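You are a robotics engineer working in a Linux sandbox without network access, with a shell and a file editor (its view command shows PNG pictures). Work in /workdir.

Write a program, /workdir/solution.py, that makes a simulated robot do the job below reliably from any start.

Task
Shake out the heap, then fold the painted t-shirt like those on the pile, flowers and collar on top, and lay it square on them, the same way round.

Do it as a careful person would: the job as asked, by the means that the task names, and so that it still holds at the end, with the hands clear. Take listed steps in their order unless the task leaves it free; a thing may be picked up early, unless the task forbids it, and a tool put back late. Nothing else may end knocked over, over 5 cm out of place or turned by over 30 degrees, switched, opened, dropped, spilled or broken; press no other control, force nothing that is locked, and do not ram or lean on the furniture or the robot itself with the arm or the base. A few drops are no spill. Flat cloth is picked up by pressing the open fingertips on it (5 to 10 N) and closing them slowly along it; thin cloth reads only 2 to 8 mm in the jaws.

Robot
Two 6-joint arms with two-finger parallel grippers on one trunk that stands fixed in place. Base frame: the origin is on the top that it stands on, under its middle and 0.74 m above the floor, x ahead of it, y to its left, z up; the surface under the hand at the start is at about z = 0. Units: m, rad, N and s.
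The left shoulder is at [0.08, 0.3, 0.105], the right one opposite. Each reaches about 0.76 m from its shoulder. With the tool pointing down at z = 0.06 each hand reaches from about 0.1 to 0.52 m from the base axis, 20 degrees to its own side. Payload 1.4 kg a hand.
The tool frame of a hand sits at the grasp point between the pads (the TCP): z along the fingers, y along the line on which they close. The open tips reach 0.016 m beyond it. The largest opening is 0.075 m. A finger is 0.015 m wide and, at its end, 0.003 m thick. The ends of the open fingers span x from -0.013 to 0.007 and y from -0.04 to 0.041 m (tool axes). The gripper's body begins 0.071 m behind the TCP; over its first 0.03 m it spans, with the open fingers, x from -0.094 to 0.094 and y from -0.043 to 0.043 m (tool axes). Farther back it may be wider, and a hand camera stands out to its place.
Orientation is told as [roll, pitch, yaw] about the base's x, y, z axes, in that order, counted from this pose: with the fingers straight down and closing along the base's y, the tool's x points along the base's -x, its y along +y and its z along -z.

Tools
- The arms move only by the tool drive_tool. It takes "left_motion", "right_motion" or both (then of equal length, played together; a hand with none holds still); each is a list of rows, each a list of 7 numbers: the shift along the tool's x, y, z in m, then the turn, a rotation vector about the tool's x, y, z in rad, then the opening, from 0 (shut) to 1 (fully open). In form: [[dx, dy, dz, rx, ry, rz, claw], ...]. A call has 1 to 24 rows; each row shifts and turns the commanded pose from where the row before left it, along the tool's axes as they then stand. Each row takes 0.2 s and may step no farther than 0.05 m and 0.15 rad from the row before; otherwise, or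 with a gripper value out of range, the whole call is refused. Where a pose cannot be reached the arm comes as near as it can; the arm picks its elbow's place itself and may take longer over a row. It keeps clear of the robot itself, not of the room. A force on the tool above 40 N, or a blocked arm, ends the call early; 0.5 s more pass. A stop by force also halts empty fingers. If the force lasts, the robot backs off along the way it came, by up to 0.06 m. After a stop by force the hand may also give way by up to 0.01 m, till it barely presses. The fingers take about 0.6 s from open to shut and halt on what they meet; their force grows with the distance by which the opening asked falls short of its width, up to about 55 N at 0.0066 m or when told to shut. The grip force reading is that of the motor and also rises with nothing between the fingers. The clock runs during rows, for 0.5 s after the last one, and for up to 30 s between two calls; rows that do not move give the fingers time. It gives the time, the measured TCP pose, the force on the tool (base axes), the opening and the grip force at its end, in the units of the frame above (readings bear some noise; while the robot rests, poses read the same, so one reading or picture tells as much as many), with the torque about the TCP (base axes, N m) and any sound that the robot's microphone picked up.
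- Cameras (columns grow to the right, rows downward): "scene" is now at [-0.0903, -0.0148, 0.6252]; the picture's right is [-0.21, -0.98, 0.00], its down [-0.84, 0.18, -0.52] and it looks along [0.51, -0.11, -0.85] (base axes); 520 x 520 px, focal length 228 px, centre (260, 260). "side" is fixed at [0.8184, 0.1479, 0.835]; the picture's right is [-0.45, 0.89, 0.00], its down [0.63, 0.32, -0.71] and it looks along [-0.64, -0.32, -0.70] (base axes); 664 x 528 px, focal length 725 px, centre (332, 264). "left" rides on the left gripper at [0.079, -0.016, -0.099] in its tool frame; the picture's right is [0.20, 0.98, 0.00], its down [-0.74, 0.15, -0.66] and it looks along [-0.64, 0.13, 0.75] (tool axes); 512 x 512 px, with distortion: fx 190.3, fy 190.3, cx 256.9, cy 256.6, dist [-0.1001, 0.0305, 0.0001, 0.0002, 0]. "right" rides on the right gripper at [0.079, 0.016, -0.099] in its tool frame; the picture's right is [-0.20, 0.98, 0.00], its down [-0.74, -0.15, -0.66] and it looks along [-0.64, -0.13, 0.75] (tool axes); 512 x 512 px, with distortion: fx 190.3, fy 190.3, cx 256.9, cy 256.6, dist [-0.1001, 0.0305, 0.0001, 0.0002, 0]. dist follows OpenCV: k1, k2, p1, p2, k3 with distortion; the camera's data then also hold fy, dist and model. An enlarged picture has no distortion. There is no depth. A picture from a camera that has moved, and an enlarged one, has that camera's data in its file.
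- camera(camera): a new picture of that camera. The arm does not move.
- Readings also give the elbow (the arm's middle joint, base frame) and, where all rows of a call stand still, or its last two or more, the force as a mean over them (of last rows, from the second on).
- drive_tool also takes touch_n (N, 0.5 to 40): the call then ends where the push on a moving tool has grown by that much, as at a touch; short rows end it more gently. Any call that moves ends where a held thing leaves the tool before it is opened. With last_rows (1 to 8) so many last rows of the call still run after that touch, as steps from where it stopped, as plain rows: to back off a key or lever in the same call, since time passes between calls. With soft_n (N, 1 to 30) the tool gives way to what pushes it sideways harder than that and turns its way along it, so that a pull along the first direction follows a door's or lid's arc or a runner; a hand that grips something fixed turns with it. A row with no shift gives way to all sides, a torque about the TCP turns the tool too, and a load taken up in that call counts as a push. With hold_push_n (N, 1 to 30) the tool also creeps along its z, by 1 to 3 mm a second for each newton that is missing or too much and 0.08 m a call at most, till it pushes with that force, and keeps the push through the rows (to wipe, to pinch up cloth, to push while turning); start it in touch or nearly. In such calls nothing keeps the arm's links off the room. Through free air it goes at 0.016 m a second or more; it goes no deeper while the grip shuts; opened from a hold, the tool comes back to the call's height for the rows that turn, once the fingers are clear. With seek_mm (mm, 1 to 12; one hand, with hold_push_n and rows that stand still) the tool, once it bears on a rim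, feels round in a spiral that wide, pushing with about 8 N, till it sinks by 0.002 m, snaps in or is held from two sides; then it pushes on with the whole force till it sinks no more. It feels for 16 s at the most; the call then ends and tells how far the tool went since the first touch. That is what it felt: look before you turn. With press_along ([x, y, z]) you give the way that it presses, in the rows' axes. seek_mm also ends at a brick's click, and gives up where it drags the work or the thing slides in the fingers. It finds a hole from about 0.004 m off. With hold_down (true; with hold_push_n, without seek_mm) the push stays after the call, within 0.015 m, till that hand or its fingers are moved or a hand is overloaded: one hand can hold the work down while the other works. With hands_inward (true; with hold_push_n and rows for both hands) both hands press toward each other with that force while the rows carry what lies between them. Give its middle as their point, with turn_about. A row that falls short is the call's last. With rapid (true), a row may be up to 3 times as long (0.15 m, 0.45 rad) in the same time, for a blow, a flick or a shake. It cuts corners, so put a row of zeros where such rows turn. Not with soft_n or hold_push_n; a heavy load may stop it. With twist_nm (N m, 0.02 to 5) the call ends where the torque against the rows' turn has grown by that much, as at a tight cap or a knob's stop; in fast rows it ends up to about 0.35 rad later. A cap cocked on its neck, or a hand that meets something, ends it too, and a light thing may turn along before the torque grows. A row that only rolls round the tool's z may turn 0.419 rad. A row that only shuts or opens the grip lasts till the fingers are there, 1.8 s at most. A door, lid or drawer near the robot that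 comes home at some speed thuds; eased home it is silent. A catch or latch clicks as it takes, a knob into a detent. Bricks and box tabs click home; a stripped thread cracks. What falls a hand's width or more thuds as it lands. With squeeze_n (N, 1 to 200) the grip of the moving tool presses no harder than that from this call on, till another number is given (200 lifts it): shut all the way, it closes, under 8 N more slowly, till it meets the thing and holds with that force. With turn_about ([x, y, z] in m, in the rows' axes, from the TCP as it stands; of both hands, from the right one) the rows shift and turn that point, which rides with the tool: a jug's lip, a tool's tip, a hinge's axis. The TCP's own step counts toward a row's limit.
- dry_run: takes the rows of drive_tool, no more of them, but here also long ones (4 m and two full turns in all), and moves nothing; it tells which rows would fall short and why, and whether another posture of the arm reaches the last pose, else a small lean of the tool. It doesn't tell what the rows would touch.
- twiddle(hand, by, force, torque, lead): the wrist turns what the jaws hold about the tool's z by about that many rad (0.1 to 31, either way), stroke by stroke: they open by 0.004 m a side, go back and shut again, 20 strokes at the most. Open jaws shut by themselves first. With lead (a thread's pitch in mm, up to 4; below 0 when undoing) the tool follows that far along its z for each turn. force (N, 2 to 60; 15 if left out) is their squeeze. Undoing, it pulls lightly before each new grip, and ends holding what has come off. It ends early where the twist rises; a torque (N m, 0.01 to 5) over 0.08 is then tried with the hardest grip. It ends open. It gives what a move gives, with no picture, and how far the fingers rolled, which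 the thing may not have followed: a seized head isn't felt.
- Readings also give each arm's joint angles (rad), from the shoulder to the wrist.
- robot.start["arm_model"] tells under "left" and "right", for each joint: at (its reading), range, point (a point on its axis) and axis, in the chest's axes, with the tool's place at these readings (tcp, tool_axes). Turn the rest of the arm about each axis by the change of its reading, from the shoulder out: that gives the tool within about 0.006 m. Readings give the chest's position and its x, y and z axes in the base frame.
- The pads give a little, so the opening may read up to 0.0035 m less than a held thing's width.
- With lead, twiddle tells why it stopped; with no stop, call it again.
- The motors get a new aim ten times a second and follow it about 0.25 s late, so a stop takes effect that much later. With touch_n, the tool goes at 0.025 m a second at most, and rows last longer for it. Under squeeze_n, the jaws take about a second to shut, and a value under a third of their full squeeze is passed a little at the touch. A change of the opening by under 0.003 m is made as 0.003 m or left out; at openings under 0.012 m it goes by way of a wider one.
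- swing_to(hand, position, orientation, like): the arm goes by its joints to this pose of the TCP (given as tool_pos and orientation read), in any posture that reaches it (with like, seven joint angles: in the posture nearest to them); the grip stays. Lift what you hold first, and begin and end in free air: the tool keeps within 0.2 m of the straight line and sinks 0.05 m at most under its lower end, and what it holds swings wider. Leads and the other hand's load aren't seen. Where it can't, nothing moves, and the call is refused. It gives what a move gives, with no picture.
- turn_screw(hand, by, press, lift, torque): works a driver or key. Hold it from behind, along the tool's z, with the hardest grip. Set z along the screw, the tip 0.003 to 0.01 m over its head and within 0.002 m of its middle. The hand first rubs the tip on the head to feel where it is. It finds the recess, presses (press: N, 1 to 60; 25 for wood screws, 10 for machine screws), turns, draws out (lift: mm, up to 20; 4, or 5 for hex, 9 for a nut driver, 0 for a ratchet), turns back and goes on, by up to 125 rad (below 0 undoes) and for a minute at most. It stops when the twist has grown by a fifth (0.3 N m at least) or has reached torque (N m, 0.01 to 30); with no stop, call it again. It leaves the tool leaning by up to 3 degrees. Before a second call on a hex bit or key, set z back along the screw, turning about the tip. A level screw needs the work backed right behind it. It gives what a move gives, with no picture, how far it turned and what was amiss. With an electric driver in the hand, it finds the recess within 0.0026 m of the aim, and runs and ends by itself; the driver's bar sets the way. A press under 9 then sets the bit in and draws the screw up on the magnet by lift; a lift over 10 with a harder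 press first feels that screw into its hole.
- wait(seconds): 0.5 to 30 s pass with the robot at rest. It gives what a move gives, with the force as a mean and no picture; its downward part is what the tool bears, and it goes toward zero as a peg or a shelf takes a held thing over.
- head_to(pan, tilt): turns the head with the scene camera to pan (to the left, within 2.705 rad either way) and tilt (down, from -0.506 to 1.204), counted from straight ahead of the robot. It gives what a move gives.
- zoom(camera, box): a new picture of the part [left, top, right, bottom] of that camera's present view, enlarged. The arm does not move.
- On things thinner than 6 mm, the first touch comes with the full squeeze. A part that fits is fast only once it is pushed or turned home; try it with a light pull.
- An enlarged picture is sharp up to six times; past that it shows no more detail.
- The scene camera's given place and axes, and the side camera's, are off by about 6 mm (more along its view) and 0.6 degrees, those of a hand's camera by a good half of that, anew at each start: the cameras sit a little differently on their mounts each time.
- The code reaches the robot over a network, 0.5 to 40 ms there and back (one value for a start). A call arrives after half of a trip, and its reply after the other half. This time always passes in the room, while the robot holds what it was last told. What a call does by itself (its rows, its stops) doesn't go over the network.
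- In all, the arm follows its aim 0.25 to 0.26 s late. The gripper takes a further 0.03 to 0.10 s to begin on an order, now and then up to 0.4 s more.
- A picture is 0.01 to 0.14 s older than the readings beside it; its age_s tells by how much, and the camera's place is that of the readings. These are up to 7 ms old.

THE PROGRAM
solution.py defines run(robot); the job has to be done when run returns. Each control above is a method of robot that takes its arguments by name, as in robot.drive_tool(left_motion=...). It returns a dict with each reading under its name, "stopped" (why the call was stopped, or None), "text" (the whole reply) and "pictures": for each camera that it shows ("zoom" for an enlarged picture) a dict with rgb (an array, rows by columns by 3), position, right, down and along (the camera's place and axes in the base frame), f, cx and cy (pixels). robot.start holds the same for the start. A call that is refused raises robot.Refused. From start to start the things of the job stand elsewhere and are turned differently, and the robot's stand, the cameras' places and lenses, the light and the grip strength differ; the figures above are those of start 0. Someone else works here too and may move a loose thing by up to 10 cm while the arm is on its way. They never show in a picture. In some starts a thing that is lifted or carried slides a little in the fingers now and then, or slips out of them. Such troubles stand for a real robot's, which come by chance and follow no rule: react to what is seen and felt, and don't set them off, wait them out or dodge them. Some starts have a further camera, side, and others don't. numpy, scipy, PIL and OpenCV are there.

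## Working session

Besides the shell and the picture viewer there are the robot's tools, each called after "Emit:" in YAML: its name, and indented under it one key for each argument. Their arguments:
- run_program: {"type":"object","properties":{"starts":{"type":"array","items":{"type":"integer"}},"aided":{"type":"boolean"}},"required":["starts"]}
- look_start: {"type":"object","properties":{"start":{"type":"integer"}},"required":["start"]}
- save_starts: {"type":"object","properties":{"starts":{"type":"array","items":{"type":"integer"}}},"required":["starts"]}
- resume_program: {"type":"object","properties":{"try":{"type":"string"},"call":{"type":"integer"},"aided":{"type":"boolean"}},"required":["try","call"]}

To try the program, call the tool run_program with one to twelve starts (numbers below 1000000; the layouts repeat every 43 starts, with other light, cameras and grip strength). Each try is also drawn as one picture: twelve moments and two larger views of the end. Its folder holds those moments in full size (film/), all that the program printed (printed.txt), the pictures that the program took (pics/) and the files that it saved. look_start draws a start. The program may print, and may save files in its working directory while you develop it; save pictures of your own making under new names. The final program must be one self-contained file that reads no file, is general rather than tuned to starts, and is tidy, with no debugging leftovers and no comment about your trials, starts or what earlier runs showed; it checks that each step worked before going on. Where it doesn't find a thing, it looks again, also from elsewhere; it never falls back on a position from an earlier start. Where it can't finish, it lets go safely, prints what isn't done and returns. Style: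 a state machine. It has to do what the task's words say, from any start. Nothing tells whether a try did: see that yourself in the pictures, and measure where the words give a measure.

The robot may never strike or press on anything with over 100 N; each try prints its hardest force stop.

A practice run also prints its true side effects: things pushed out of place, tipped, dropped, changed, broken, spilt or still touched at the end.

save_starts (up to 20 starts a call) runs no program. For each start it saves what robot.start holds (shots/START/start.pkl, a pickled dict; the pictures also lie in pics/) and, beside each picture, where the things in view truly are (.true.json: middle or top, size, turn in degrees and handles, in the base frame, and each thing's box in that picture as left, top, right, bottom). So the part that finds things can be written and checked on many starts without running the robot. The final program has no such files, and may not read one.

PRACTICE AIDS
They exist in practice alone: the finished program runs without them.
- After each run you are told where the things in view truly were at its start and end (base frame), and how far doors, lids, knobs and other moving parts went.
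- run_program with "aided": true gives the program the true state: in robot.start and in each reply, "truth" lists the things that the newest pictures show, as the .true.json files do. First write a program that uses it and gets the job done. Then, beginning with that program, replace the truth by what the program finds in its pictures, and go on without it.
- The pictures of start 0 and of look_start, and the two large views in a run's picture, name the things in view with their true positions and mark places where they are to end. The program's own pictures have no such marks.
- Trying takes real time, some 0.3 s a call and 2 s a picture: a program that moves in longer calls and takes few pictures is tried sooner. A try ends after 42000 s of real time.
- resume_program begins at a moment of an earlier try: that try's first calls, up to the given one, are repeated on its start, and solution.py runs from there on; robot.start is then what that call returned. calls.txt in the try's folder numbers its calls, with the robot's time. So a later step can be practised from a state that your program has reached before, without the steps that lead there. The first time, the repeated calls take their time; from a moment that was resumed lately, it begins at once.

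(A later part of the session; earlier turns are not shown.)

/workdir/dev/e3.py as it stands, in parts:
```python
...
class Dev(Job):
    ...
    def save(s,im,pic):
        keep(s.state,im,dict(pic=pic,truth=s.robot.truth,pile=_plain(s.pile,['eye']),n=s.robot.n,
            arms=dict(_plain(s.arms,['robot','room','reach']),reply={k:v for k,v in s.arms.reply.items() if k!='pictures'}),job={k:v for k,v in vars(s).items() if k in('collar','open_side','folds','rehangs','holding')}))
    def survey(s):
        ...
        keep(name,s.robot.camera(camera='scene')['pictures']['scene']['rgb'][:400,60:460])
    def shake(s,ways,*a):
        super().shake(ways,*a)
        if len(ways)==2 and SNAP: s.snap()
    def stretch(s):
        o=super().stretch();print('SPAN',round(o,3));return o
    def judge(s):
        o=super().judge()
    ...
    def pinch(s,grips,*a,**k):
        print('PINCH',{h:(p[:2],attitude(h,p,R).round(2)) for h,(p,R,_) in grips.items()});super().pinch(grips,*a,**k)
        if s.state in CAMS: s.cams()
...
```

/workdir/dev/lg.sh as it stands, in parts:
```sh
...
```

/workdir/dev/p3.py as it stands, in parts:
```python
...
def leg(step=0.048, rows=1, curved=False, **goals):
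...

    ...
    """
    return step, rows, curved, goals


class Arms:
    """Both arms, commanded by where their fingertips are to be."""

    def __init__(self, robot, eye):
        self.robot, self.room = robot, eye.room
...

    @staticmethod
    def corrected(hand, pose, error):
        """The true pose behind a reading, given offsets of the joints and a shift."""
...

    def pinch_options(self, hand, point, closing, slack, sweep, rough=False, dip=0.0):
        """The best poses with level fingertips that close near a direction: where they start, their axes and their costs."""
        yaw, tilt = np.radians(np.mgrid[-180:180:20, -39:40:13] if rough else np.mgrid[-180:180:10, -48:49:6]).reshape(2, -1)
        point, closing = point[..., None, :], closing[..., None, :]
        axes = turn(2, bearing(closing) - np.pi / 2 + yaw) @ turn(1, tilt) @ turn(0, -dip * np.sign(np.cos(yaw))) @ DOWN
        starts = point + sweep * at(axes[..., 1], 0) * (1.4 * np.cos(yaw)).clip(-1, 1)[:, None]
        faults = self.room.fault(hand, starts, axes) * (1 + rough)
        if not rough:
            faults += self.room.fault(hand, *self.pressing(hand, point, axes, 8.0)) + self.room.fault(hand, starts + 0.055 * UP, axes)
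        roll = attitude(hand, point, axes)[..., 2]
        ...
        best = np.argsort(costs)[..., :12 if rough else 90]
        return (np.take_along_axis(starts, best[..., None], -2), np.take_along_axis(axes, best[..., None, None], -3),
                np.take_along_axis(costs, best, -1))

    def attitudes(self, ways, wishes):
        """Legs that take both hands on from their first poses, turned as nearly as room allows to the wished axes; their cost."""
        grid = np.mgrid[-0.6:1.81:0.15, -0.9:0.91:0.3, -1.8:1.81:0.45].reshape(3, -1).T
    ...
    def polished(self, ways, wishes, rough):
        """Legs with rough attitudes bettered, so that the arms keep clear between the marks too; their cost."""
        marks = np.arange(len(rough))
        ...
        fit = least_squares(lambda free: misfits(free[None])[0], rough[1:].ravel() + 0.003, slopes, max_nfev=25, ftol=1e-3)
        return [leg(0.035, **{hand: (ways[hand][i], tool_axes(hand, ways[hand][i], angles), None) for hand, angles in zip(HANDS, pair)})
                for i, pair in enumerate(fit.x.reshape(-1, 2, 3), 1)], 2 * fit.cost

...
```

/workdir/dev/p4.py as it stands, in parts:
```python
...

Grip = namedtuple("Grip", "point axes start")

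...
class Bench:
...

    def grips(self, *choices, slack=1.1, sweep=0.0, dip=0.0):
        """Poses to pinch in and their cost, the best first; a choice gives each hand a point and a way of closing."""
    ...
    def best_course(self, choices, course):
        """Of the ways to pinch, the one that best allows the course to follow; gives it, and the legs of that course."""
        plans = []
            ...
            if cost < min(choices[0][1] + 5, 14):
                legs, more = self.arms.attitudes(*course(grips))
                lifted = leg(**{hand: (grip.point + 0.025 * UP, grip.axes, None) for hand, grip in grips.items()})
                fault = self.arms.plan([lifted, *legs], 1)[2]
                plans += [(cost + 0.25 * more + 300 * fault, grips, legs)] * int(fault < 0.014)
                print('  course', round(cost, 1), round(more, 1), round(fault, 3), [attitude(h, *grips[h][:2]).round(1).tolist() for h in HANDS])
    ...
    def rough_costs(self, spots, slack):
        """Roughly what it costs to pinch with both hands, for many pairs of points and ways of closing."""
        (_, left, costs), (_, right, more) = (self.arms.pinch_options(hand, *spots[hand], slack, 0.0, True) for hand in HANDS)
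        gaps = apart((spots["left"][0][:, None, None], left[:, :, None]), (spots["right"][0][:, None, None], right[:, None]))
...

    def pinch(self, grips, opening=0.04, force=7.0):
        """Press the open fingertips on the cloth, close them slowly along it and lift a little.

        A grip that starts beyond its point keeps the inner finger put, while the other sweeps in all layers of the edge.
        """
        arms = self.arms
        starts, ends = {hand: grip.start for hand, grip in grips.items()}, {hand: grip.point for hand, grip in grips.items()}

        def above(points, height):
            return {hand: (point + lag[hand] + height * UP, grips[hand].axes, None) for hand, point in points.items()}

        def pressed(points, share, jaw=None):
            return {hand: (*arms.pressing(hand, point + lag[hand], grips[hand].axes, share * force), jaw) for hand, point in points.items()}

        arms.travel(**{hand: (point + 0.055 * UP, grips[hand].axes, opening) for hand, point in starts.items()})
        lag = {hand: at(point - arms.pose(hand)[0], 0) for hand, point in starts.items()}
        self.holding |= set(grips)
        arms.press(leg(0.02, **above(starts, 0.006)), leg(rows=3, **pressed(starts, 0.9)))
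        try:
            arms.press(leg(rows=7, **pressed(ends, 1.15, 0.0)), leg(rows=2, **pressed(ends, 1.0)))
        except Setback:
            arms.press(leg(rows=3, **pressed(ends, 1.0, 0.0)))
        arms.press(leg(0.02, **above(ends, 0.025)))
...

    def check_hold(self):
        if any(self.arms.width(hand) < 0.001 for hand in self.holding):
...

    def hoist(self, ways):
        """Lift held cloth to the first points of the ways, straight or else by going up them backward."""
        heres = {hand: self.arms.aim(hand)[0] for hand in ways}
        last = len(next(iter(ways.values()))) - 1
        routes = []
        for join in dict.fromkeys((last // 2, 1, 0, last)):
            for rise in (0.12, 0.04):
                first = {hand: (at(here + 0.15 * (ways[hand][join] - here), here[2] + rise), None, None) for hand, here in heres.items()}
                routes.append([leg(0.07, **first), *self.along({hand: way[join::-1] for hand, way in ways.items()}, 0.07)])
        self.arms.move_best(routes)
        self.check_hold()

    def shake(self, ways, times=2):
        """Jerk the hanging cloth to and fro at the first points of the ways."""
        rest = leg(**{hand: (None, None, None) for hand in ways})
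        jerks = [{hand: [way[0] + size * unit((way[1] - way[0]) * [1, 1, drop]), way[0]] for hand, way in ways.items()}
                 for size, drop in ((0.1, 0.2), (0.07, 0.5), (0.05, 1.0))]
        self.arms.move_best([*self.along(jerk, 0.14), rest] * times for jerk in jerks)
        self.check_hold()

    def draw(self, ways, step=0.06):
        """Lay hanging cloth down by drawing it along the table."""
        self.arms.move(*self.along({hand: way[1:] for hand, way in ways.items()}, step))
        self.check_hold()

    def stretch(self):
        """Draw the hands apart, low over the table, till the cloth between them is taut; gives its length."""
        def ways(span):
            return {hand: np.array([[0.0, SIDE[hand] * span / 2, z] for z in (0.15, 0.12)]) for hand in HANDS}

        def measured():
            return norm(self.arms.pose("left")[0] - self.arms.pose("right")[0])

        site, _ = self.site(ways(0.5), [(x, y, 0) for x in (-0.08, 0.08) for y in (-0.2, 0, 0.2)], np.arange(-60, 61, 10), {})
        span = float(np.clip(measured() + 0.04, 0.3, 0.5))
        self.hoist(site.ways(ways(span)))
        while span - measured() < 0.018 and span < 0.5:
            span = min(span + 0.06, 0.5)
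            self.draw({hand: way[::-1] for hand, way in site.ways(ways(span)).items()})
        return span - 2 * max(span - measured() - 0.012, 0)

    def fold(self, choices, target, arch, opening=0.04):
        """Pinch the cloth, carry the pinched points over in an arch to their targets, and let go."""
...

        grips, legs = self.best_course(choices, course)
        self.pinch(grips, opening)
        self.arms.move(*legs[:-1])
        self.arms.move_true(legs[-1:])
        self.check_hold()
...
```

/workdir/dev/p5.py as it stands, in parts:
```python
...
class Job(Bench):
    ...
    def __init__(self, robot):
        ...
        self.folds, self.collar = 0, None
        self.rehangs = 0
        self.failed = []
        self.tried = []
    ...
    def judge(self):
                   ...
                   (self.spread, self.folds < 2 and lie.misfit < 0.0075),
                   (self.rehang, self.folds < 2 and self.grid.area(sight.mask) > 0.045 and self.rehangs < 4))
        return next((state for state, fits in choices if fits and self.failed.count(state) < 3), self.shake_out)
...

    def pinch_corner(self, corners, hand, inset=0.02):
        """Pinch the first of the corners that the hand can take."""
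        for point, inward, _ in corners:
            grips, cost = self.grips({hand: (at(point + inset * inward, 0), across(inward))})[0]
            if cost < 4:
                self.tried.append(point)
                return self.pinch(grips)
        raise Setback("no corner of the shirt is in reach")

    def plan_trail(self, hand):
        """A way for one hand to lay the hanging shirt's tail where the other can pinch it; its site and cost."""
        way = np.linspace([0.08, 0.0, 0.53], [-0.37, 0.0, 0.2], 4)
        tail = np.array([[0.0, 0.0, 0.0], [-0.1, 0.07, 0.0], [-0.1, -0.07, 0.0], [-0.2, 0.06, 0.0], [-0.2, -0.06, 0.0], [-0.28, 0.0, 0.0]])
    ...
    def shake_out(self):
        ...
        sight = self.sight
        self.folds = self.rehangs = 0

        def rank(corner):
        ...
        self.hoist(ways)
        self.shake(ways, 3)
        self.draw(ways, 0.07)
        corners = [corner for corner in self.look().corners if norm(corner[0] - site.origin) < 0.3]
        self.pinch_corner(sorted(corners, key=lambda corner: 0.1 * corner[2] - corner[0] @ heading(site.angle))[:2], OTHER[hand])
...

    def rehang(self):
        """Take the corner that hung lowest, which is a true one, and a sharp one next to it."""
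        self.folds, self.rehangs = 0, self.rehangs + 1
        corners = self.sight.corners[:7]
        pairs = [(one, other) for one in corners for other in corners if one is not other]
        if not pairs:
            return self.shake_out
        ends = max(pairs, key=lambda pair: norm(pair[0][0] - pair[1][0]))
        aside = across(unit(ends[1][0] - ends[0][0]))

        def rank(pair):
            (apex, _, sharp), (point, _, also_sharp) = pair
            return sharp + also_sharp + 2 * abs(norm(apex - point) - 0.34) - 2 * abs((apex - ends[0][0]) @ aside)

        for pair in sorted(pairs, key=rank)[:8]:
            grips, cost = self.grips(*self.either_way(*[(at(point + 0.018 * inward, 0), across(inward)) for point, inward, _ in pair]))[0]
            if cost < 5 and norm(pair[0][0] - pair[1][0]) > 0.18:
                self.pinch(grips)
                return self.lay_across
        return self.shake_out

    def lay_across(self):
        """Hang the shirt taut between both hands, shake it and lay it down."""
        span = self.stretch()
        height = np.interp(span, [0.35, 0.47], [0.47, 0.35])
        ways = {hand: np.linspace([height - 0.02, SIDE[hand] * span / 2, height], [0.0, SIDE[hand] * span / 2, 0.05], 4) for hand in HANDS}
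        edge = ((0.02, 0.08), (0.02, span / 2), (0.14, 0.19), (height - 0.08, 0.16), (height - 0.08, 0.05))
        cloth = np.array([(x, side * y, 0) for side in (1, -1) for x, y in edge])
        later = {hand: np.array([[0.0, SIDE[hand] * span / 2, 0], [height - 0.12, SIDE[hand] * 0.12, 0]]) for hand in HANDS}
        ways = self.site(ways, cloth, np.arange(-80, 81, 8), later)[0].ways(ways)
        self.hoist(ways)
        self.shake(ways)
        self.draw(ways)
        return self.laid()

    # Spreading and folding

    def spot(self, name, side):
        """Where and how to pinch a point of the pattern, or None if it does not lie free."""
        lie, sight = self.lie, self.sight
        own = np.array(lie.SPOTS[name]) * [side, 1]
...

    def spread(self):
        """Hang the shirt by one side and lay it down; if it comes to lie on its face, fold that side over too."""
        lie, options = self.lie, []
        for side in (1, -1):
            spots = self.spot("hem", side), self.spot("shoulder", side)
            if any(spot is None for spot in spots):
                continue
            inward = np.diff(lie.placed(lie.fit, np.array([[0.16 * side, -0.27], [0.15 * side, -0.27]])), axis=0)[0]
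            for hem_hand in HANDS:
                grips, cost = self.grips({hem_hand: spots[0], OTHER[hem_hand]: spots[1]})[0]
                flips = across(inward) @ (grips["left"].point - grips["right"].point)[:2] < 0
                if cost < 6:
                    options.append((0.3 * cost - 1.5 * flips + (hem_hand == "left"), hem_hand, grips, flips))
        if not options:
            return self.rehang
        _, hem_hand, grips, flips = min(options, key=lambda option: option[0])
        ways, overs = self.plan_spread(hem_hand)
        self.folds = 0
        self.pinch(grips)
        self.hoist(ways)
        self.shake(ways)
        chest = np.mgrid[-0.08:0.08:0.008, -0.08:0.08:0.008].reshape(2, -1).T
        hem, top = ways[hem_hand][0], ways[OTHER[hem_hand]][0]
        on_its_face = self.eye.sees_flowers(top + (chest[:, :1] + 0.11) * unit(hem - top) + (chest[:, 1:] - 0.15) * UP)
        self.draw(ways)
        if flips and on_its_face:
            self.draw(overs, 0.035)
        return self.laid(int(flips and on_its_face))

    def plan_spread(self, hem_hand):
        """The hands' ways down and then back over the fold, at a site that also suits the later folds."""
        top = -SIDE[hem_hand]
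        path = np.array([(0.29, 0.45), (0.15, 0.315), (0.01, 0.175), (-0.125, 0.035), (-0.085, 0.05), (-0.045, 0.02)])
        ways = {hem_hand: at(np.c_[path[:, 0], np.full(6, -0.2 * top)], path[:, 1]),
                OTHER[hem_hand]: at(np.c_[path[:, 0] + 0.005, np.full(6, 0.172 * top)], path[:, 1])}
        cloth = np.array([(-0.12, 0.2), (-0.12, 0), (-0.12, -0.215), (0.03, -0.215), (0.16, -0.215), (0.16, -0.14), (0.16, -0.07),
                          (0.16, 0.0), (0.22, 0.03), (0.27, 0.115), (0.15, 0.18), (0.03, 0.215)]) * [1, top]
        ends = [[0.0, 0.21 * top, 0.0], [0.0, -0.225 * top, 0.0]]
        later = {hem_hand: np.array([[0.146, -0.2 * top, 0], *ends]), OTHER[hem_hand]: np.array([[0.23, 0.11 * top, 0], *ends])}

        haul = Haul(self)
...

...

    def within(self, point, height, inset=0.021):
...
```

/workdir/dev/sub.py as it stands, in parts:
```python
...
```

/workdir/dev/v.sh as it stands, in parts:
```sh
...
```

View /workdir/dev/m.png

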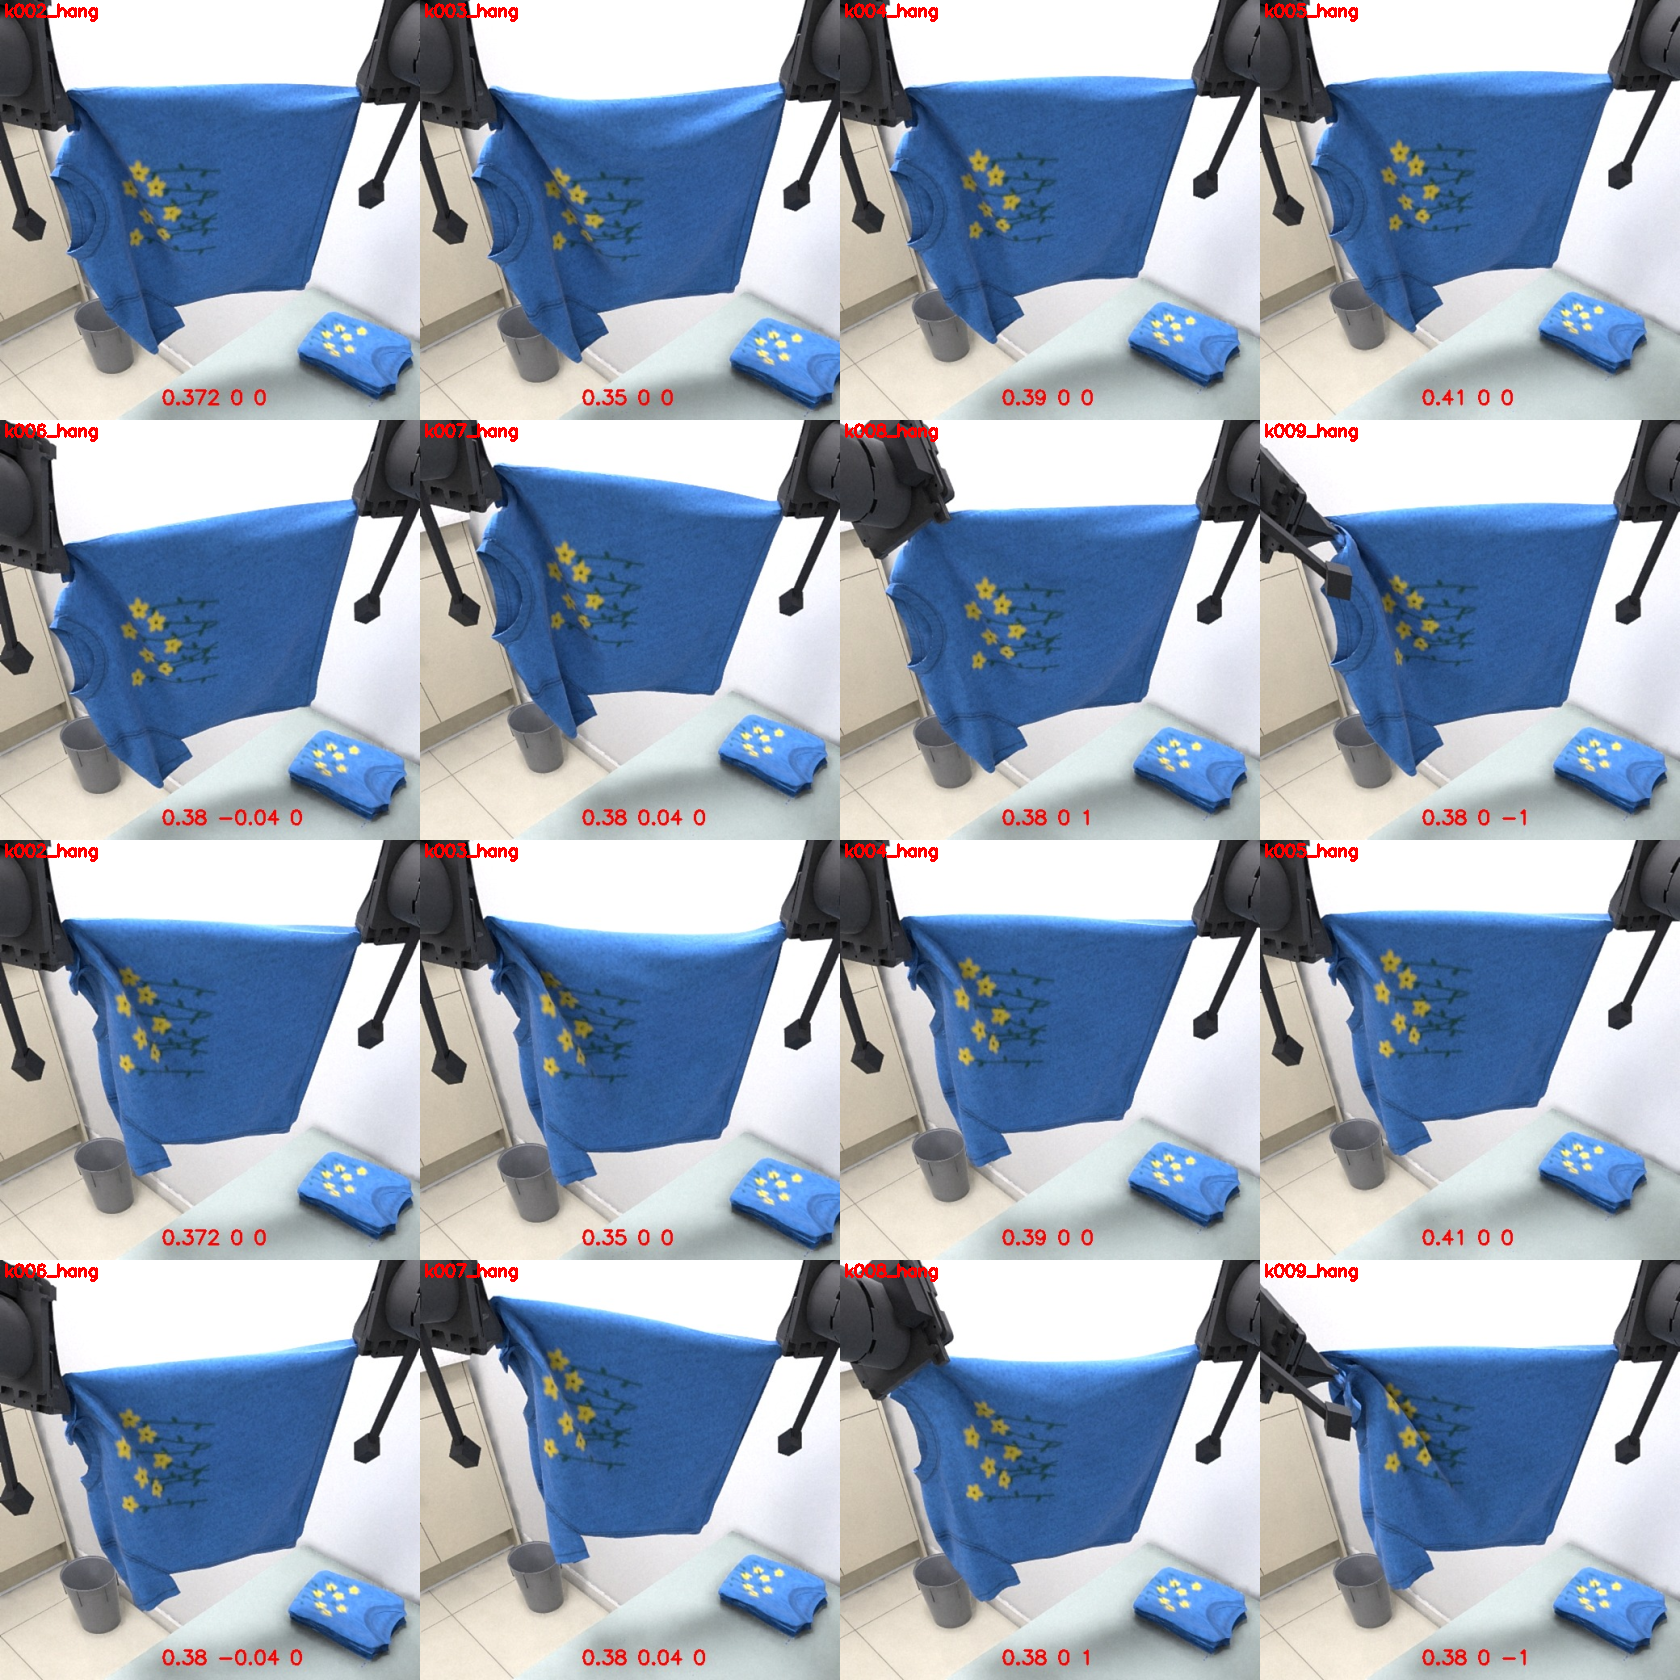

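```bash
cd /workdir/dev; python3 - <<'EOF'
from sub import *
# ---- arms: unused sweep/dip out, legs' pace as a parameter
sub('p3.py',
'''    def pinch_options(self, hand, point, closing, slack, sweep, rough=False, dip=0.0):
        """The best poses with level fingertips that close near a direction: where they start, their axes and their costs."""''',
'''    def pinch_options(self, hand, point, closing, slack, rough=False):
        """The best axes for level fingertips that close near a direction, and their costs."""''',
''' @ turn(1, tilt) @ turn(0, -dip * np.sign(np.cos(yaw))) @ DOWN
        starts = point + sweep * at(axes[..., 1], 0) * (1.4 * np.cos(yaw)).clip(-1, 1)[:, None]
        faults = self.room.fault(hand, starts, axes) * (1 + rough)''',
''' @ turn(1, tilt) @ DOWN
        faults = self.room.fault(hand, point, axes) * (1 + rough)''',
'self.room.fault(hand, starts + 0.055 * UP, axes)','self.room.fault(hand, point + 0.055 * UP, axes)',
'''        return (np.take_along_axis(starts, best[..., None], -2), np.take_along_axis(axes, best[..., None, None], -3),
                np.take_along_axis(costs, best, -1))''',
'''        return np.take_along_axis(axes, best[..., None, None], -3), np.take_along_axis(costs, best, -1)''',
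'''"""Legs that take both hands on from their first poses, turned as nearly as room allows to the wished axes; their cost."""''',
'''"""Goals that take both hands on from their first poses, turned as nearly as room allows to the wished axes; their cost."""''',
'''"""Legs with rough attitudes bettered, so that''','''"""Goals with rough attitudes bettered, so that''',
'''        return [leg(0.035, **{hand: (ways[hand][i], tool_axes(hand, ways[hand][i], angles), None) for hand, angles in zip(HANDS, pair)})
''','''        return [{hand: (ways[hand][i], tool_axes(hand, ways[hand][i], angles), None) for hand, angles in zip(HANDS, pair)}
''',
'''    return step, rows, curved, goals

''','''    return step, rows, curved, goals


def through(goals, step=0.035):
    return [leg(step, **each) for each in goals]

''')
sub('p4.py','Grip = namedtuple("Grip", "point axes start")','Grip = namedtuple("Grip", "point axes")')
cut('p4.py','    def grips(self','    @staticmethod\n    def either_way','''    def grips(self, *choices, slack=1.1):
        """Poses to pinch in and their cost, the best first; a choice gives each hand a point and a way of closing."""
        found = []
        for spots in choices:
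            options = {hand: (self.arms.aim(hand)[0][None], self.arms.aim(hand)[1][None], np.zeros(1), np.ones(1)) for hand in HANDS}
            for hand, (point, closing) in spots.items():
                axes, costs = self.arms.pinch_options(hand, point, closing, slack)
                costs += 100 * (self.room.inside(point) < 0.02) + 100 * (self.pile.distance(point) < 0.025)
                options[hand] = np.array([point, point + 0.04 * UP]), axes, costs, axes[:, :2, 1] @ closing > 0
            left, right = options["left"], options["right"]
            gaps = apart((left[0][:, None, None], left[1][:, None]), (right[0][:, None, None], right[1])).min(0)
            costs = left[2][:, None] + right[2] + 1200 * (0.026 - gaps).clip(0) + 12 * (0.05 - gaps).clip(0)
            flips = 2 * left[3][:, None] + right[3]
            for flip in np.unique(flips):
                best = np.unravel_index(np.where(flips == flip, costs, np.inf).argmin(), costs.shape)
                found.append(({hand: Grip(spots[hand][0], options[hand][1][i]) for hand, i in zip(HANDS, best) if hand in spots}, costs[best]))
        return sorted(found, key=lambda each: each[1])

''')
sub('p4.py','gives it, and the legs of that course','gives it, and the goals of that course',
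'''                legs, more = self.arms.attitudes(*course(grips))
''','''                goals, more = self.arms.attitudes(*course(grips))
''',
'self.arms.plan([lifted, *legs], 1)[2]','self.arms.plan([lifted, *through(goals)], 1)[2]',
'300 * fault, grips, legs)]','300 * fault, grips, goals)]',
'(_, left, costs), (_, right, more) = (self.arms.pinch_options(hand, *spots[hand], slack, 0.0, True) for hand in HANDS)',
'(left, costs), (right, more) = (self.arms.pinch_options(hand, *spots[hand], slack, True) for hand in HANDS)',
'''        grips, legs = self.best_course(choices, course)
        self.pinch(grips, opening)
        self.arms.move(*legs[:-1])
        self.arms.move_true(legs[-1:])''','''        grips, goals = self.best_course(choices, course)
        self.pinch(grips, opening)
        self.arms.move(*through(goals[:-1]))
        self.arms.move_true(through(goals[-1:]))''')
cut('p4.py','    def pinch(self','    def check_hold','''    def pinch(self, grips, opening=0.04, force=7.0):
        """Press the open fingertips on the cloth, close them slowly along it and lift a little."""
        arms = self.arms
        arms.travel(**{hand: (point + 0.055 * UP, axes, opening) for hand, (point, axes) in grips.items()})
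        aims = {hand: (point + at(point - arms.pose(hand)[0], 0), axes) for hand, (point, axes) in grips.items()}

        def above(height):
            return {hand: (point + height * UP, axes, None) for hand, (point, axes) in aims.items()}

        def pressed(share, jaw=None):
            return {hand: (*arms.pressing(hand, *aim, share * force), jaw) for hand, aim in aims.items()}

        self.holding |= set(grips)
        arms.press(leg(0.02, **above(0.006)), leg(rows=3, **pressed(0.9)))
        try:
            arms.press(leg(rows=7, **pressed(1.15, 0.0)), leg(rows=2, **pressed(1.0)))
        except Setback:
            arms.press(leg(rows=3, **pressed(1.0, 0.0)))
        arms.press(leg(0.02, **above(0.025)))
        self.check_hold()

''')
cut('p4.py','    def hoist(self','    def fold(self','''    def hoist(self, ways):
        """Lift held cloth to the first points of the ways, straight or else by going up them backward."""
        heres = {hand: self.arms.aim(hand)[0] for hand in ways}
        last = len(next(iter(ways.values()))) - 1
        routes = []
        for join in dict.fromkeys((last // 2, 1, 0, last)):
            for rise in (0.12, 0.04):
                first = {hand: (at(here + 0.15 * (ways[hand][join] - here), here[2] + rise), None, None) for hand, here in heres.items()}
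                routes.append([leg(0.07, **first), *self.along({hand: way[join::-1] for hand, way in ways.items()}, 0.07)])
        self.arms.move_best(routes)
        self.check_hold()

    def shake(self, way, times):
        """Jerk the hanging cloth to and fro along a way."""
        aims = {hand: self.arms.aim(hand) for hand in self.holding}
        back, rest = ({hand: (*each, None) for hand, each in goals.items()} for goals in (aims, dict.fromkeys(aims, (None, None))))
        jerks = [{hand: (point + size * unit(way - drop * UP), axes, None) for hand, (point, axes) in aims.items()}
                 for size, drop in ((0.1, 0.2), (0.07, 0.5), (0.05, 1.0))]
        self.arms.move_best(through([jerk, back, rest], 0.14) * times for jerk in jerks)
        self.check_hold()

    @staticmethod
    def slung(poses, holds, ways):
        """The course from poses onto two ways and along them, with the cloth between the hands untwisted.

        A hold is the pose in which a hand has pinched, with the direction in which the cloth runs from there to the other hand.
        """
        ends = np.array([[poses[hand][0], ways[hand][0]] for hand in HANDS])
        shares, edges = np.array([[0.0], [0.25], [0.6]]), ends[0] - ends[1]
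        middle, angle, span = (each[0] + shares * (each[1] - each[0]) for each in (ends.mean(0), bearing(edges) + 2 * np.pi * (bearing(edges) < -np.pi / 2), norm(edges)))
        ways = {hand: np.vstack([at(middle[:, :2] + SIDE[hand] * span / 2 * heading(angle[:, 0]), np.interp(shares[:, 0] ** 0.8, [0, 1], end[:, 2])), ways[hand]])
                for hand, end in zip(HANDS, ends)}
        edges = ways["left"] - ways["right"]
        edges /= norm(edges)[:, None]
        wishes = {}
        for hand, (axes, run) in holds.items():
            fingers = Rotation.from_rotvec(-np.minimum(2.4 * ways[hand][:, 2:], 1.2) * edges).apply(-UP)
            held, hung = (np.stack([edge, down, np.cross(edge, down)], -1) for edge, down in ((at(run, 0), -UP), (-SIDE[hand] * edges, fingers)))
            wishes[hand] = np.concatenate([poses[hand][1][None], (hung @ held.T @ axes)[1:]])
        return ways, wishes

    @staticmethod
    def widened(goals, by):
        """The goals with the hands farther apart."""
        return [{hand: (point + by / 2 * unit(point - each[OTHER[hand]][0]), *rest) for hand, (point, *rest) in each.items()} for each in goals]

    def tauten(self, goal, most, step):
        """Draw the hands apart from a goal till the cloth between them is taut; gives how much farther than the goal's that is."""
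        span, extra = norm(goal["left"][0] - goal["right"][0]), 0.0
        while True:
            self.arms.move(*through(self.widened([goal], extra), 0.05))
            self.check_hold()
            held_back = span + extra - norm(self.arms.pose("left")[0] - self.arms.pose("right")[0])
            if held_back > 0.014 or span + extra >= most:
                return extra - 2 * max(held_back - 0.018, 0)
            extra = min(extra + step, most - span + 1e-6)

''')
s=open('p5.py').read()
cut('p5.py','    def pinch_corner','    def plan_trail','''    def pinch_corner(self, corners, hand, inset=0.02):
        """Pinch the first of the corners that the hand can take."""
        for point, inward, _ in corners:
            choices = self.grips({hand: (at(point + inset * inward, 0), across(inward))})
            grips, cost = min(choices, key=lambda choice: choice[1] + choice[0][hand].axes[:2, 0] @ inward)
            if cost < 5:
                self.tried.append(point)
                self.holds[hand] = grips[hand].axes, inward
                return self.pinch(grips)
        raise Setback("no corner of the shirt is in reach")

''')
sub('p5.py','        self.rehangs = 0\n        self.failed','        self.holds = {}\n        self.failed',
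'''        self.shake(ways, 3)
        self.draw(ways, 0.07)
''','''        self.shake(at(-heading(site.angle), 0), 3)
        self.arms.move(*self.along(ways, 0.07)[1:])
        self.check_hold()
''','        self.folds = self.rehangs = 0\n','        self.folds = 0\n',
'(self.rehang, self.folds < 2 and self.grid.area(sight.mask) > 0.045 and self.rehangs < 4))','(self.rehang, self.folds < 2 and lie.misfit < 0.0075))',
'''                grips, legs = self.best_course(''','''                grips, goals = self.best_course(''',
'''        self.arms.move(*legs[:-3])
        self.check_hold()
        self.arms.move_true(legs[-3:-2])
        self.arms.move_true(legs[-2:])''','''        self.arms.move(*through(goals[:-3]))
        self.check_hold()
        self.arms.move_true(through(goals[-3:-2]))
        self.arms.move_true(through(goals[-2:]))''')
cut('p5.py','    def rehang','    # Spreading and folding','''    def rehang(self):
        """Take a corner of the hem in the right hand and the cuff across from it in the left."""
        for side in (1, -1):
            spots = {"left": self.spot("cuff", side), "right": self.spot("hem", -side)}
            if all(spots.values()):
                grips, cost = self.grips(spots)[0]
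                if cost < 5:
                    self.folds, self.holds = 0, {hand: (grips[hand].axes, -across(spots[hand][1])) for hand in HANDS}
                    self.pinch(grips)
                    return self.lay_across
        return self.shake_out

    def go_slung(self, ways):
        """Take the cloth that both hands hold to the first points of the ways; gives the goals along them."""
        goals, _ = self.arms.attitudes(*self.slung({hand: self.arms.aim(hand) for hand in HANDS}, self.holds, ways))
        self.arms.move(*through(goals[:3], 0.07))
        self.check_hold()
        return goals[2:]

    def lay_across(self):
        """Hang the shirt taut between both hands, shake it and lay it down."""
        def level(span):
            return {hand: np.array([[0.0, SIDE[hand] * span / 2, 0.14]]) for hand in HANDS}

        site, _ = self.site(level(0.5), [(x, y, 0) for x in (-0.08, 0.08) for y in (-0.2, 0, 0.2)], np.arange(-40, 41, 10), {})
        span = float(np.clip(norm(self.arms.pose("left")[0] - self.arms.pose("right")[0]), 0.3, 0.42))
        span += self.tauten(self.go_slung(site.ways(level(span)))[0], 0.5, 0.06)
        height = np.interp(span, [0.35, 0.47], [0.47, 0.35])
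        ways = {hand: np.linspace([height - 0.02, SIDE[hand] * span / 2, height], [0.0, SIDE[hand] * span / 2, 0.04], 4) for hand in HANDS}
        edge = ((0.02, 0.08), (0.02, span / 2), (0.14, 0.19), (height - 0.08, 0.16), (height - 0.08, 0.05))
        cloth = np.array([(x, side * y, 0) for side in (1, -1) for x, y in edge])
        later = {hand: np.array([[0.0, SIDE[hand] * span / 2, 0], [height - 0.12, SIDE[hand] * 0.12, 0]]) for hand in HANDS}
        site, _ = self.site(ways, cloth, np.arange(-80, 81, 8), later)
        goals = self.go_slung(site.ways(ways))
        self.shake(at(-heading(site.angle), 0), 2)
        self.arms.move(*through(goals[1:], 0.06))
        self.check_hold()
        return self.laid()

''')
cut('p5.py','    def spread(self','        cloth = np.array([(-0.12, 0.2)','''    def spread(self):
        """Hang the shirt by one side and fling it down; if it comes to lie on its face, fold that side over too."""
        lie, options = self.lie, []
        for side in (1, -1):
            spots = self.spot("hem", side), self.spot("shoulder", side)
            if not all(spots):
                continue
            inward = np.diff(lie.placed(lie.fit, np.array([[0.16 * side, -0.27], [0.15 * side, -0.27]])), axis=0)[0]
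            for hem_hand in HANDS:
                choices = self.grips({hem_hand: spots[0], OTHER[hem_hand]: spots[1]})
                grips, cost = choices[0]
                edge = unit((grips["left"].point - grips["right"].point)[:2])
                flips = across(inward) @ edge < 0
                if cost < 6:
                    options.append((0.3 * cost - 1.5 * flips + 2.5 * (hem_hand == "left"), hem_hand, choices, edge, flips))
        if not options:
            return self.rehang
        _, hem_hand, choices, edge, flips = min(options, key=lambda option: option[0])
        ways, site = self.plan_spread(hem_hand)
        grips, goals = self.best_course(choices, lambda grips: self.slung(
            {hand: (point + 0.025 * UP, axes) for hand, (point, axes) in grips.items()},
            {hand: (grip.axes, -SIDE[hand] * edge) for hand, grip in grips.items()}, ways))
        self.folds = 0
        self.pinch(grips)
        self.arms.move(*through(goals[:2], 0.07))
        goals = self.widened(goals[2:], self.tauten(goals[2], 0.42, 0.02))
        self.shake(at(heading(site.angle), 0), 1)
        chest = np.mgrid[-0.08:0.08:0.008, -0.08:0.08:0.008].reshape(2, -1).T
        hem, top = ways[hem_hand][0], ways[OTHER[hem_hand]][0]
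        folding = flips and self.eye.sees_flowers(top + (chest[:, :1] + 0.11) * unit(hem - top) + (chest[:, 1:] - 0.15) * UP)
        self.arms.move(*through(goals[1:-3], 0.13), *through(goals[-3:-2], 0.06))
        if folding:
            self.arms.move(*through(goals[-2:]))
        self.check_hold()
        return self.laid(int(folding))

    def plan_spread(self, hem_hand):
        """The hands' ways out, down and back over the fold, at a site that also suits the later folds."""
        top = -SIDE[hem_hand]
        x, z, span = np.array([(0.09, 0.47, 0.385), (0.31, 0.45, 0.385), (0.28, 0.36, 0.385), (0.075, 0.2, 0.385), (-0.035, 0.11, 0.385),
                               (-0.125, 0.035, 0.378), (-0.085, 0.05, 0.372), (-0.045, 0.02, 0.372)]).T
        ways = {hem_hand: np.c_[x, (-0.014 - span / 2) * top, z], OTHER[hem_hand]: np.c_[x + 0.005, (span / 2 - 0.014) * top, 0.97 * z]}
''')
sub('p5.py','''        ways = self.site(ways, at(cloth, 0), np.arange(-60, 91, 5), later, trouble)[0].ways(ways)
        return {hand: way[:4] for hand, way in ways.items()}, {hand: way[3:] for hand, way in ways.items()}
''','''        site, _ = self.site(ways, at(cloth, 0), np.arange(-60, 91, 5), later, trouble)
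        return site.ways(ways), site
''')
sub('e3.py',"for h,(p,R,_) in grips.items()","for h,(p,R) in grips.items()",
'''    def shake(s,ways,*a):
        super().shake(ways,*a)
        if len(ways)==2 and SNAP: s.snap()
    def stretch(s):
        o=super().stretch();print('SPAN',round(o,3));return o
''','''    def shake(s,*a):
        super().shake(*a)
        if len(s.holding)==2 and SNAP: s.snap()
    def tauten(s,g,*a):
        o=super().tauten(g,*a);print('SPAN',round(o+norm(g['left'][0]-g['right'][0]),3),[attitude(h,*g[h][:2]).round(1).tolist() for h in HANDS],'w',[s.arms.width(h) for h in HANDS]);return o
''',"'rehangs','holding'","'holds','holding'")
EOF
cat > r.py <<'EOF'
CAMS=()
class X(Dev):
    def judge(s):
        o=super().judge();print('WOULD',o.__name__,s.lie.side_fold());return s.spread
def run(robot):
    job=X.resumed(Spy(robot),'054_start0','k011_judge')
    drive(job,job.judge,9,('rehang',))
EOF
./mk.sh e3.py r.py; time python3 fr.py 054_start0/k011_judge 059 | cut -c1-200| grep -v '^  \[lag' | head -34
```

```text
built
STATE judge call 132 t 0 wall 2
TRUTH [[0.159, -0.287, 0.006], [0.424, -0.245, 0.003], [0.467, 0.056, 0.003], [0.134, 0.037, 0.001]] [0.227, 0.129, 0.002] 0.87 0.029
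LOOK judge 3.8 area 0.131 pile [ 0.59 -0.31] 146
KEEP k001_judge 133
WOULD spread None
STATE spread call 133 t 0 wall 3
SITE ['right', 'left'] [ 0.285 -0.075] 15.0 5.63 cpu 11.76
  course 0.3 4.3 0.001 [[0.0, -0.0, 1.0], [0.2, 0.1, 0.7]]
  course 0.4 4.3 0.001 [[0.0, -0.0, -1.3], [0.2, 0.1, 0.7]]
  course 0.5 3.8 0.0 [[0.0, -0.0, 1.0], [0.0, -0.0, -1.7]]
  course 0.6 3.8 0.0 [[0.0, -0.0, -1.3], [0.0, -0.0, -1.7]]
PINCH {'left': (array([0.359, 0.107]), array([ 0.  , -0.  ,  0.97])), 'right': (array([ 0.427, -0.237]), array([0.15, 0.14, 0.74]))}
  [134 drive_tool wall 0 dt 2.1 t 2.1] L [0.3574, 0.1049, 0.0704] F[-1.2, -0.4, -1.5] w 0.04 R [0.4264, -0.2285, 0.0698] F[-3.5, 0.9, -2.6] w 0.04
  [135 drive_tool wall 0 dt 1.7 t 3.8] L [0.3536, 0.1038, 0.016] F[-1.2, -0.4, -1.5] w 0.04 R [0.4203, -0.2342, 0.016] F[-3.5, 0.9, -2.6] w 0.04
  [136 drive_tool wall 0 dt 2.3 t 6.1] L [0.3531, 0.1038, 0.016] F[-1.2, -0.4, -1.5] w 0.003 R [0.4191, -0.2344, 0.016] F[-3.5, 0.9, -2.6] w 0.003
  [137 drive_tool wall 0 dt 1.1 t 7.2] L [0.3584, 0.1047, 0.0404] F[-1.2, -0.4, -1.5] w 0.003 R [0.4308, -0.2323, 0.0397] F[-3.5, 0.9, -2.6] w 0.003
  [138 drive_tool wall 0 dt 1.7 t 8.9] L [0.3279, 0.1123, 0.3187] F[-1.2, -0.4, -1.5] w 0.003 R [0.4171, -0.2416, 0.3353] F[-3.5, 0.9, -2.6] w 0.003
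  [139 drive_tool wall 0 dt 1.3 t 10.2] L [0.3142, 0.1192, 0.4593] F[-1.2, -0.4, -1.5] w 0.003 R [0.4108, -0.2473, 0.4793] F[-3.5, 0.9, -2.6] w 0.003
  [140 drive_tool wall 0 dt 0.7 t 10.9] L [0.3117, 0.1289, 0.459] F[-1.2, -0.4, -1.5] w 0.003 R [0.4133, -0.2571, 0.4796] F[-3.5, 0.9, -2.6] w 0.003
  [141 drive_tool wall 0 dt 0.7 t 11.6] L [0.3099, 0.136, 0.4587] F[-1.2, -0.4, -1.5] w 0.003 R [0.4151, -0.2643, 0.4799] F[-3.5, 0.9, -2.6] w 0.003
SPAN 0.42 [[1.2, -0.6, 1.4], [1.2, -0.0, 0.9]] w [0.003, 0.003]
  [142 drive_tool wall 0 dt 1.1 t 12.7] L [0.3099, 0.136, 0.4587] F[-1.2, -0.4, -1.5] w 0.003 R [0.4151, -0.2643, 0.4799] F[-3.5, 0.9, -2.6] w 0.003
KEEP k002_hang 
  [145 drive_tool wall 0 dt 2.7 t 15.4] L [0.1161, 0.0782, 0.049] F[-1.2, -0.4, -1.5] w 0.003 R [0.2284, -0.3137, 0.049] F[-3.5, 0.9, -2.6] w 0.003
  [146 drive_tool wall 0 dt 1.7 t 17.1] L [0.1156, 0.0784, 0.112] F[-1.2, -0.4, -1.5] w 0.03 R [0.2384, -0.3132, 0.1112] F[-3.5, 0.9, -2.6] w 0.03
STATE judge call 146 t 17.1 wall 19
  [147 drive_tool wall 0 dt 1.7 t 18.8] L [0.3166, 0.2998, 0.1758] F[-1.2, -0.4, -1.5] w 0.03 R [0.3727, -0.4254, 0.1755] F[-3.5, 0.9, -2.6] w 0.03
TRUTH [[0.159, -0.287, 0.006], [0.424, -0.245, 0.003], [0.467, 0.056, 0.003], [0.134, 0.037, 0.001]] [0.227, 0.129, 0.002] 0.87 0.029
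LOOK judge 3.8 area 0.131 pile [ 0.59 -0.31] 146
KEEP k003_judge 148
WOULD spread None
STATE spread call 148 t 18.8 wall 19
SITE ['right', 'left'] [ 0.285 -0.075] 15.0 5.63 cpu 10.97
  course 0.3 4.3 0.001 [[0.0, -0.0, 1.0], [0.2, 0.1, 0.7]]
real	1m4.875s
user	0m54.547s
sys	0m14.511s
```

Emit:
resume_program:
  try: "054_start0"
  call: 131
  aided: true

```text
start 0: the program ran to its end; ended at 288 s after 33 calls; force stops 0; side effects: none; picture: runs/059_start0/film.png
truly, at the start (base frame, m): painted t-shirt middle [0.298, -0.049, 0.028], its own corners (two of the hem, then the upper outer ends) [[0.298, 0.017, 0.002], [0.222, -0.035, 0.002], [0.205, -0.071, 0.001], [0.365, 0.016, 0.001]], the middle of its top edge [0.305, -0.15, 0.002], 20% lying open; folded blue t-shirt middle [0.589, -0.306, 0.031], turned 146.0 degrees; folded blue t-shirt middle [0.591, -0.314, 0.01], turned 143.0 degrees
truly, at the end (base frame, m): painted t-shirt middle [0.291, -0.053, 0.005], its own corners (two of the hem, then the upper outer ends) [[0.235, -0.297, 0.007], [0.477, -0.23, 0.005], [0.482, 0.095, 0.003], [0.22, 0.04, 0.013]], the middle of its top edge [0.229, 0.126, 0.002], 85% lying open; folded blue t-shirt middle [0.589, -0.306, 0.031], turned 146.0 degrees; folded blue t-shirt middle [0.591, -0.314, 0.01], turned 143.0 degrees
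```

```bash
cd /workdir/dev; F=1 C=4 W=150 ./v.sh 059 | grep -v 'course\|STATE'; grep LOOK ../runs/059*/log.txt
```

```text
=== ../runs/059_start0
WOULD spread None
SITE ['right', 'left'] [ 0.285 -0.075] 15.0 5.63 cpu 11.43
PINCH {'left': (array([0.359, 0.107]), array([ 0.  , -0.  ,  0.98])), 'right': (array([ 0.427, -0.237]), array([0.15, 0.14, 0.74]))}
SPAN 0.413 [[1.2, -0.6, 1.4], [1.2, -0.0, 0.9]] w [0.0026, 0.0022]
WOULD fold_side -1.0
SITE ['right', 'left'] [ 0.285 -0.075] 15.0 5.63 cpu 12.01
PINCH {'left': (array([0.374, 0.103]), array([ 0.  , -0.  ,  0.92])), 'right': (array([ 0.458, -0.244]), array([ 0.  , -0.  , -1.68]))}
SPAN 0.415 [[1.2, -0.6, 1.4], [1.1, -0.0, -1.8]] w [0.0029, 0.0022]
WOULD spread None
SITE ['right', 'left'] [ 0.285 -0.075] 15.0 5.63 cpu 12.38
SETBACK the hands have no room for the next move
WOULD spread None
SITE ['right', 'left'] [ 0.285 -0.075] 15.0 5.63 cpu 11.83
SETBACK the hands have no room for the next move
LOOK judge 3.8 area 0.131 pile [ 0.59 -0.31] 146
LOOK judge 2.5 area 0.105 pile [ 0.59 -0.31] 146
LOOK judge 2.5 area 0.13 pile [ 0.59 -0.31] 146
LOOK judge 2.5 area 0.13 pile [ 0.59 -0.31] 146
```

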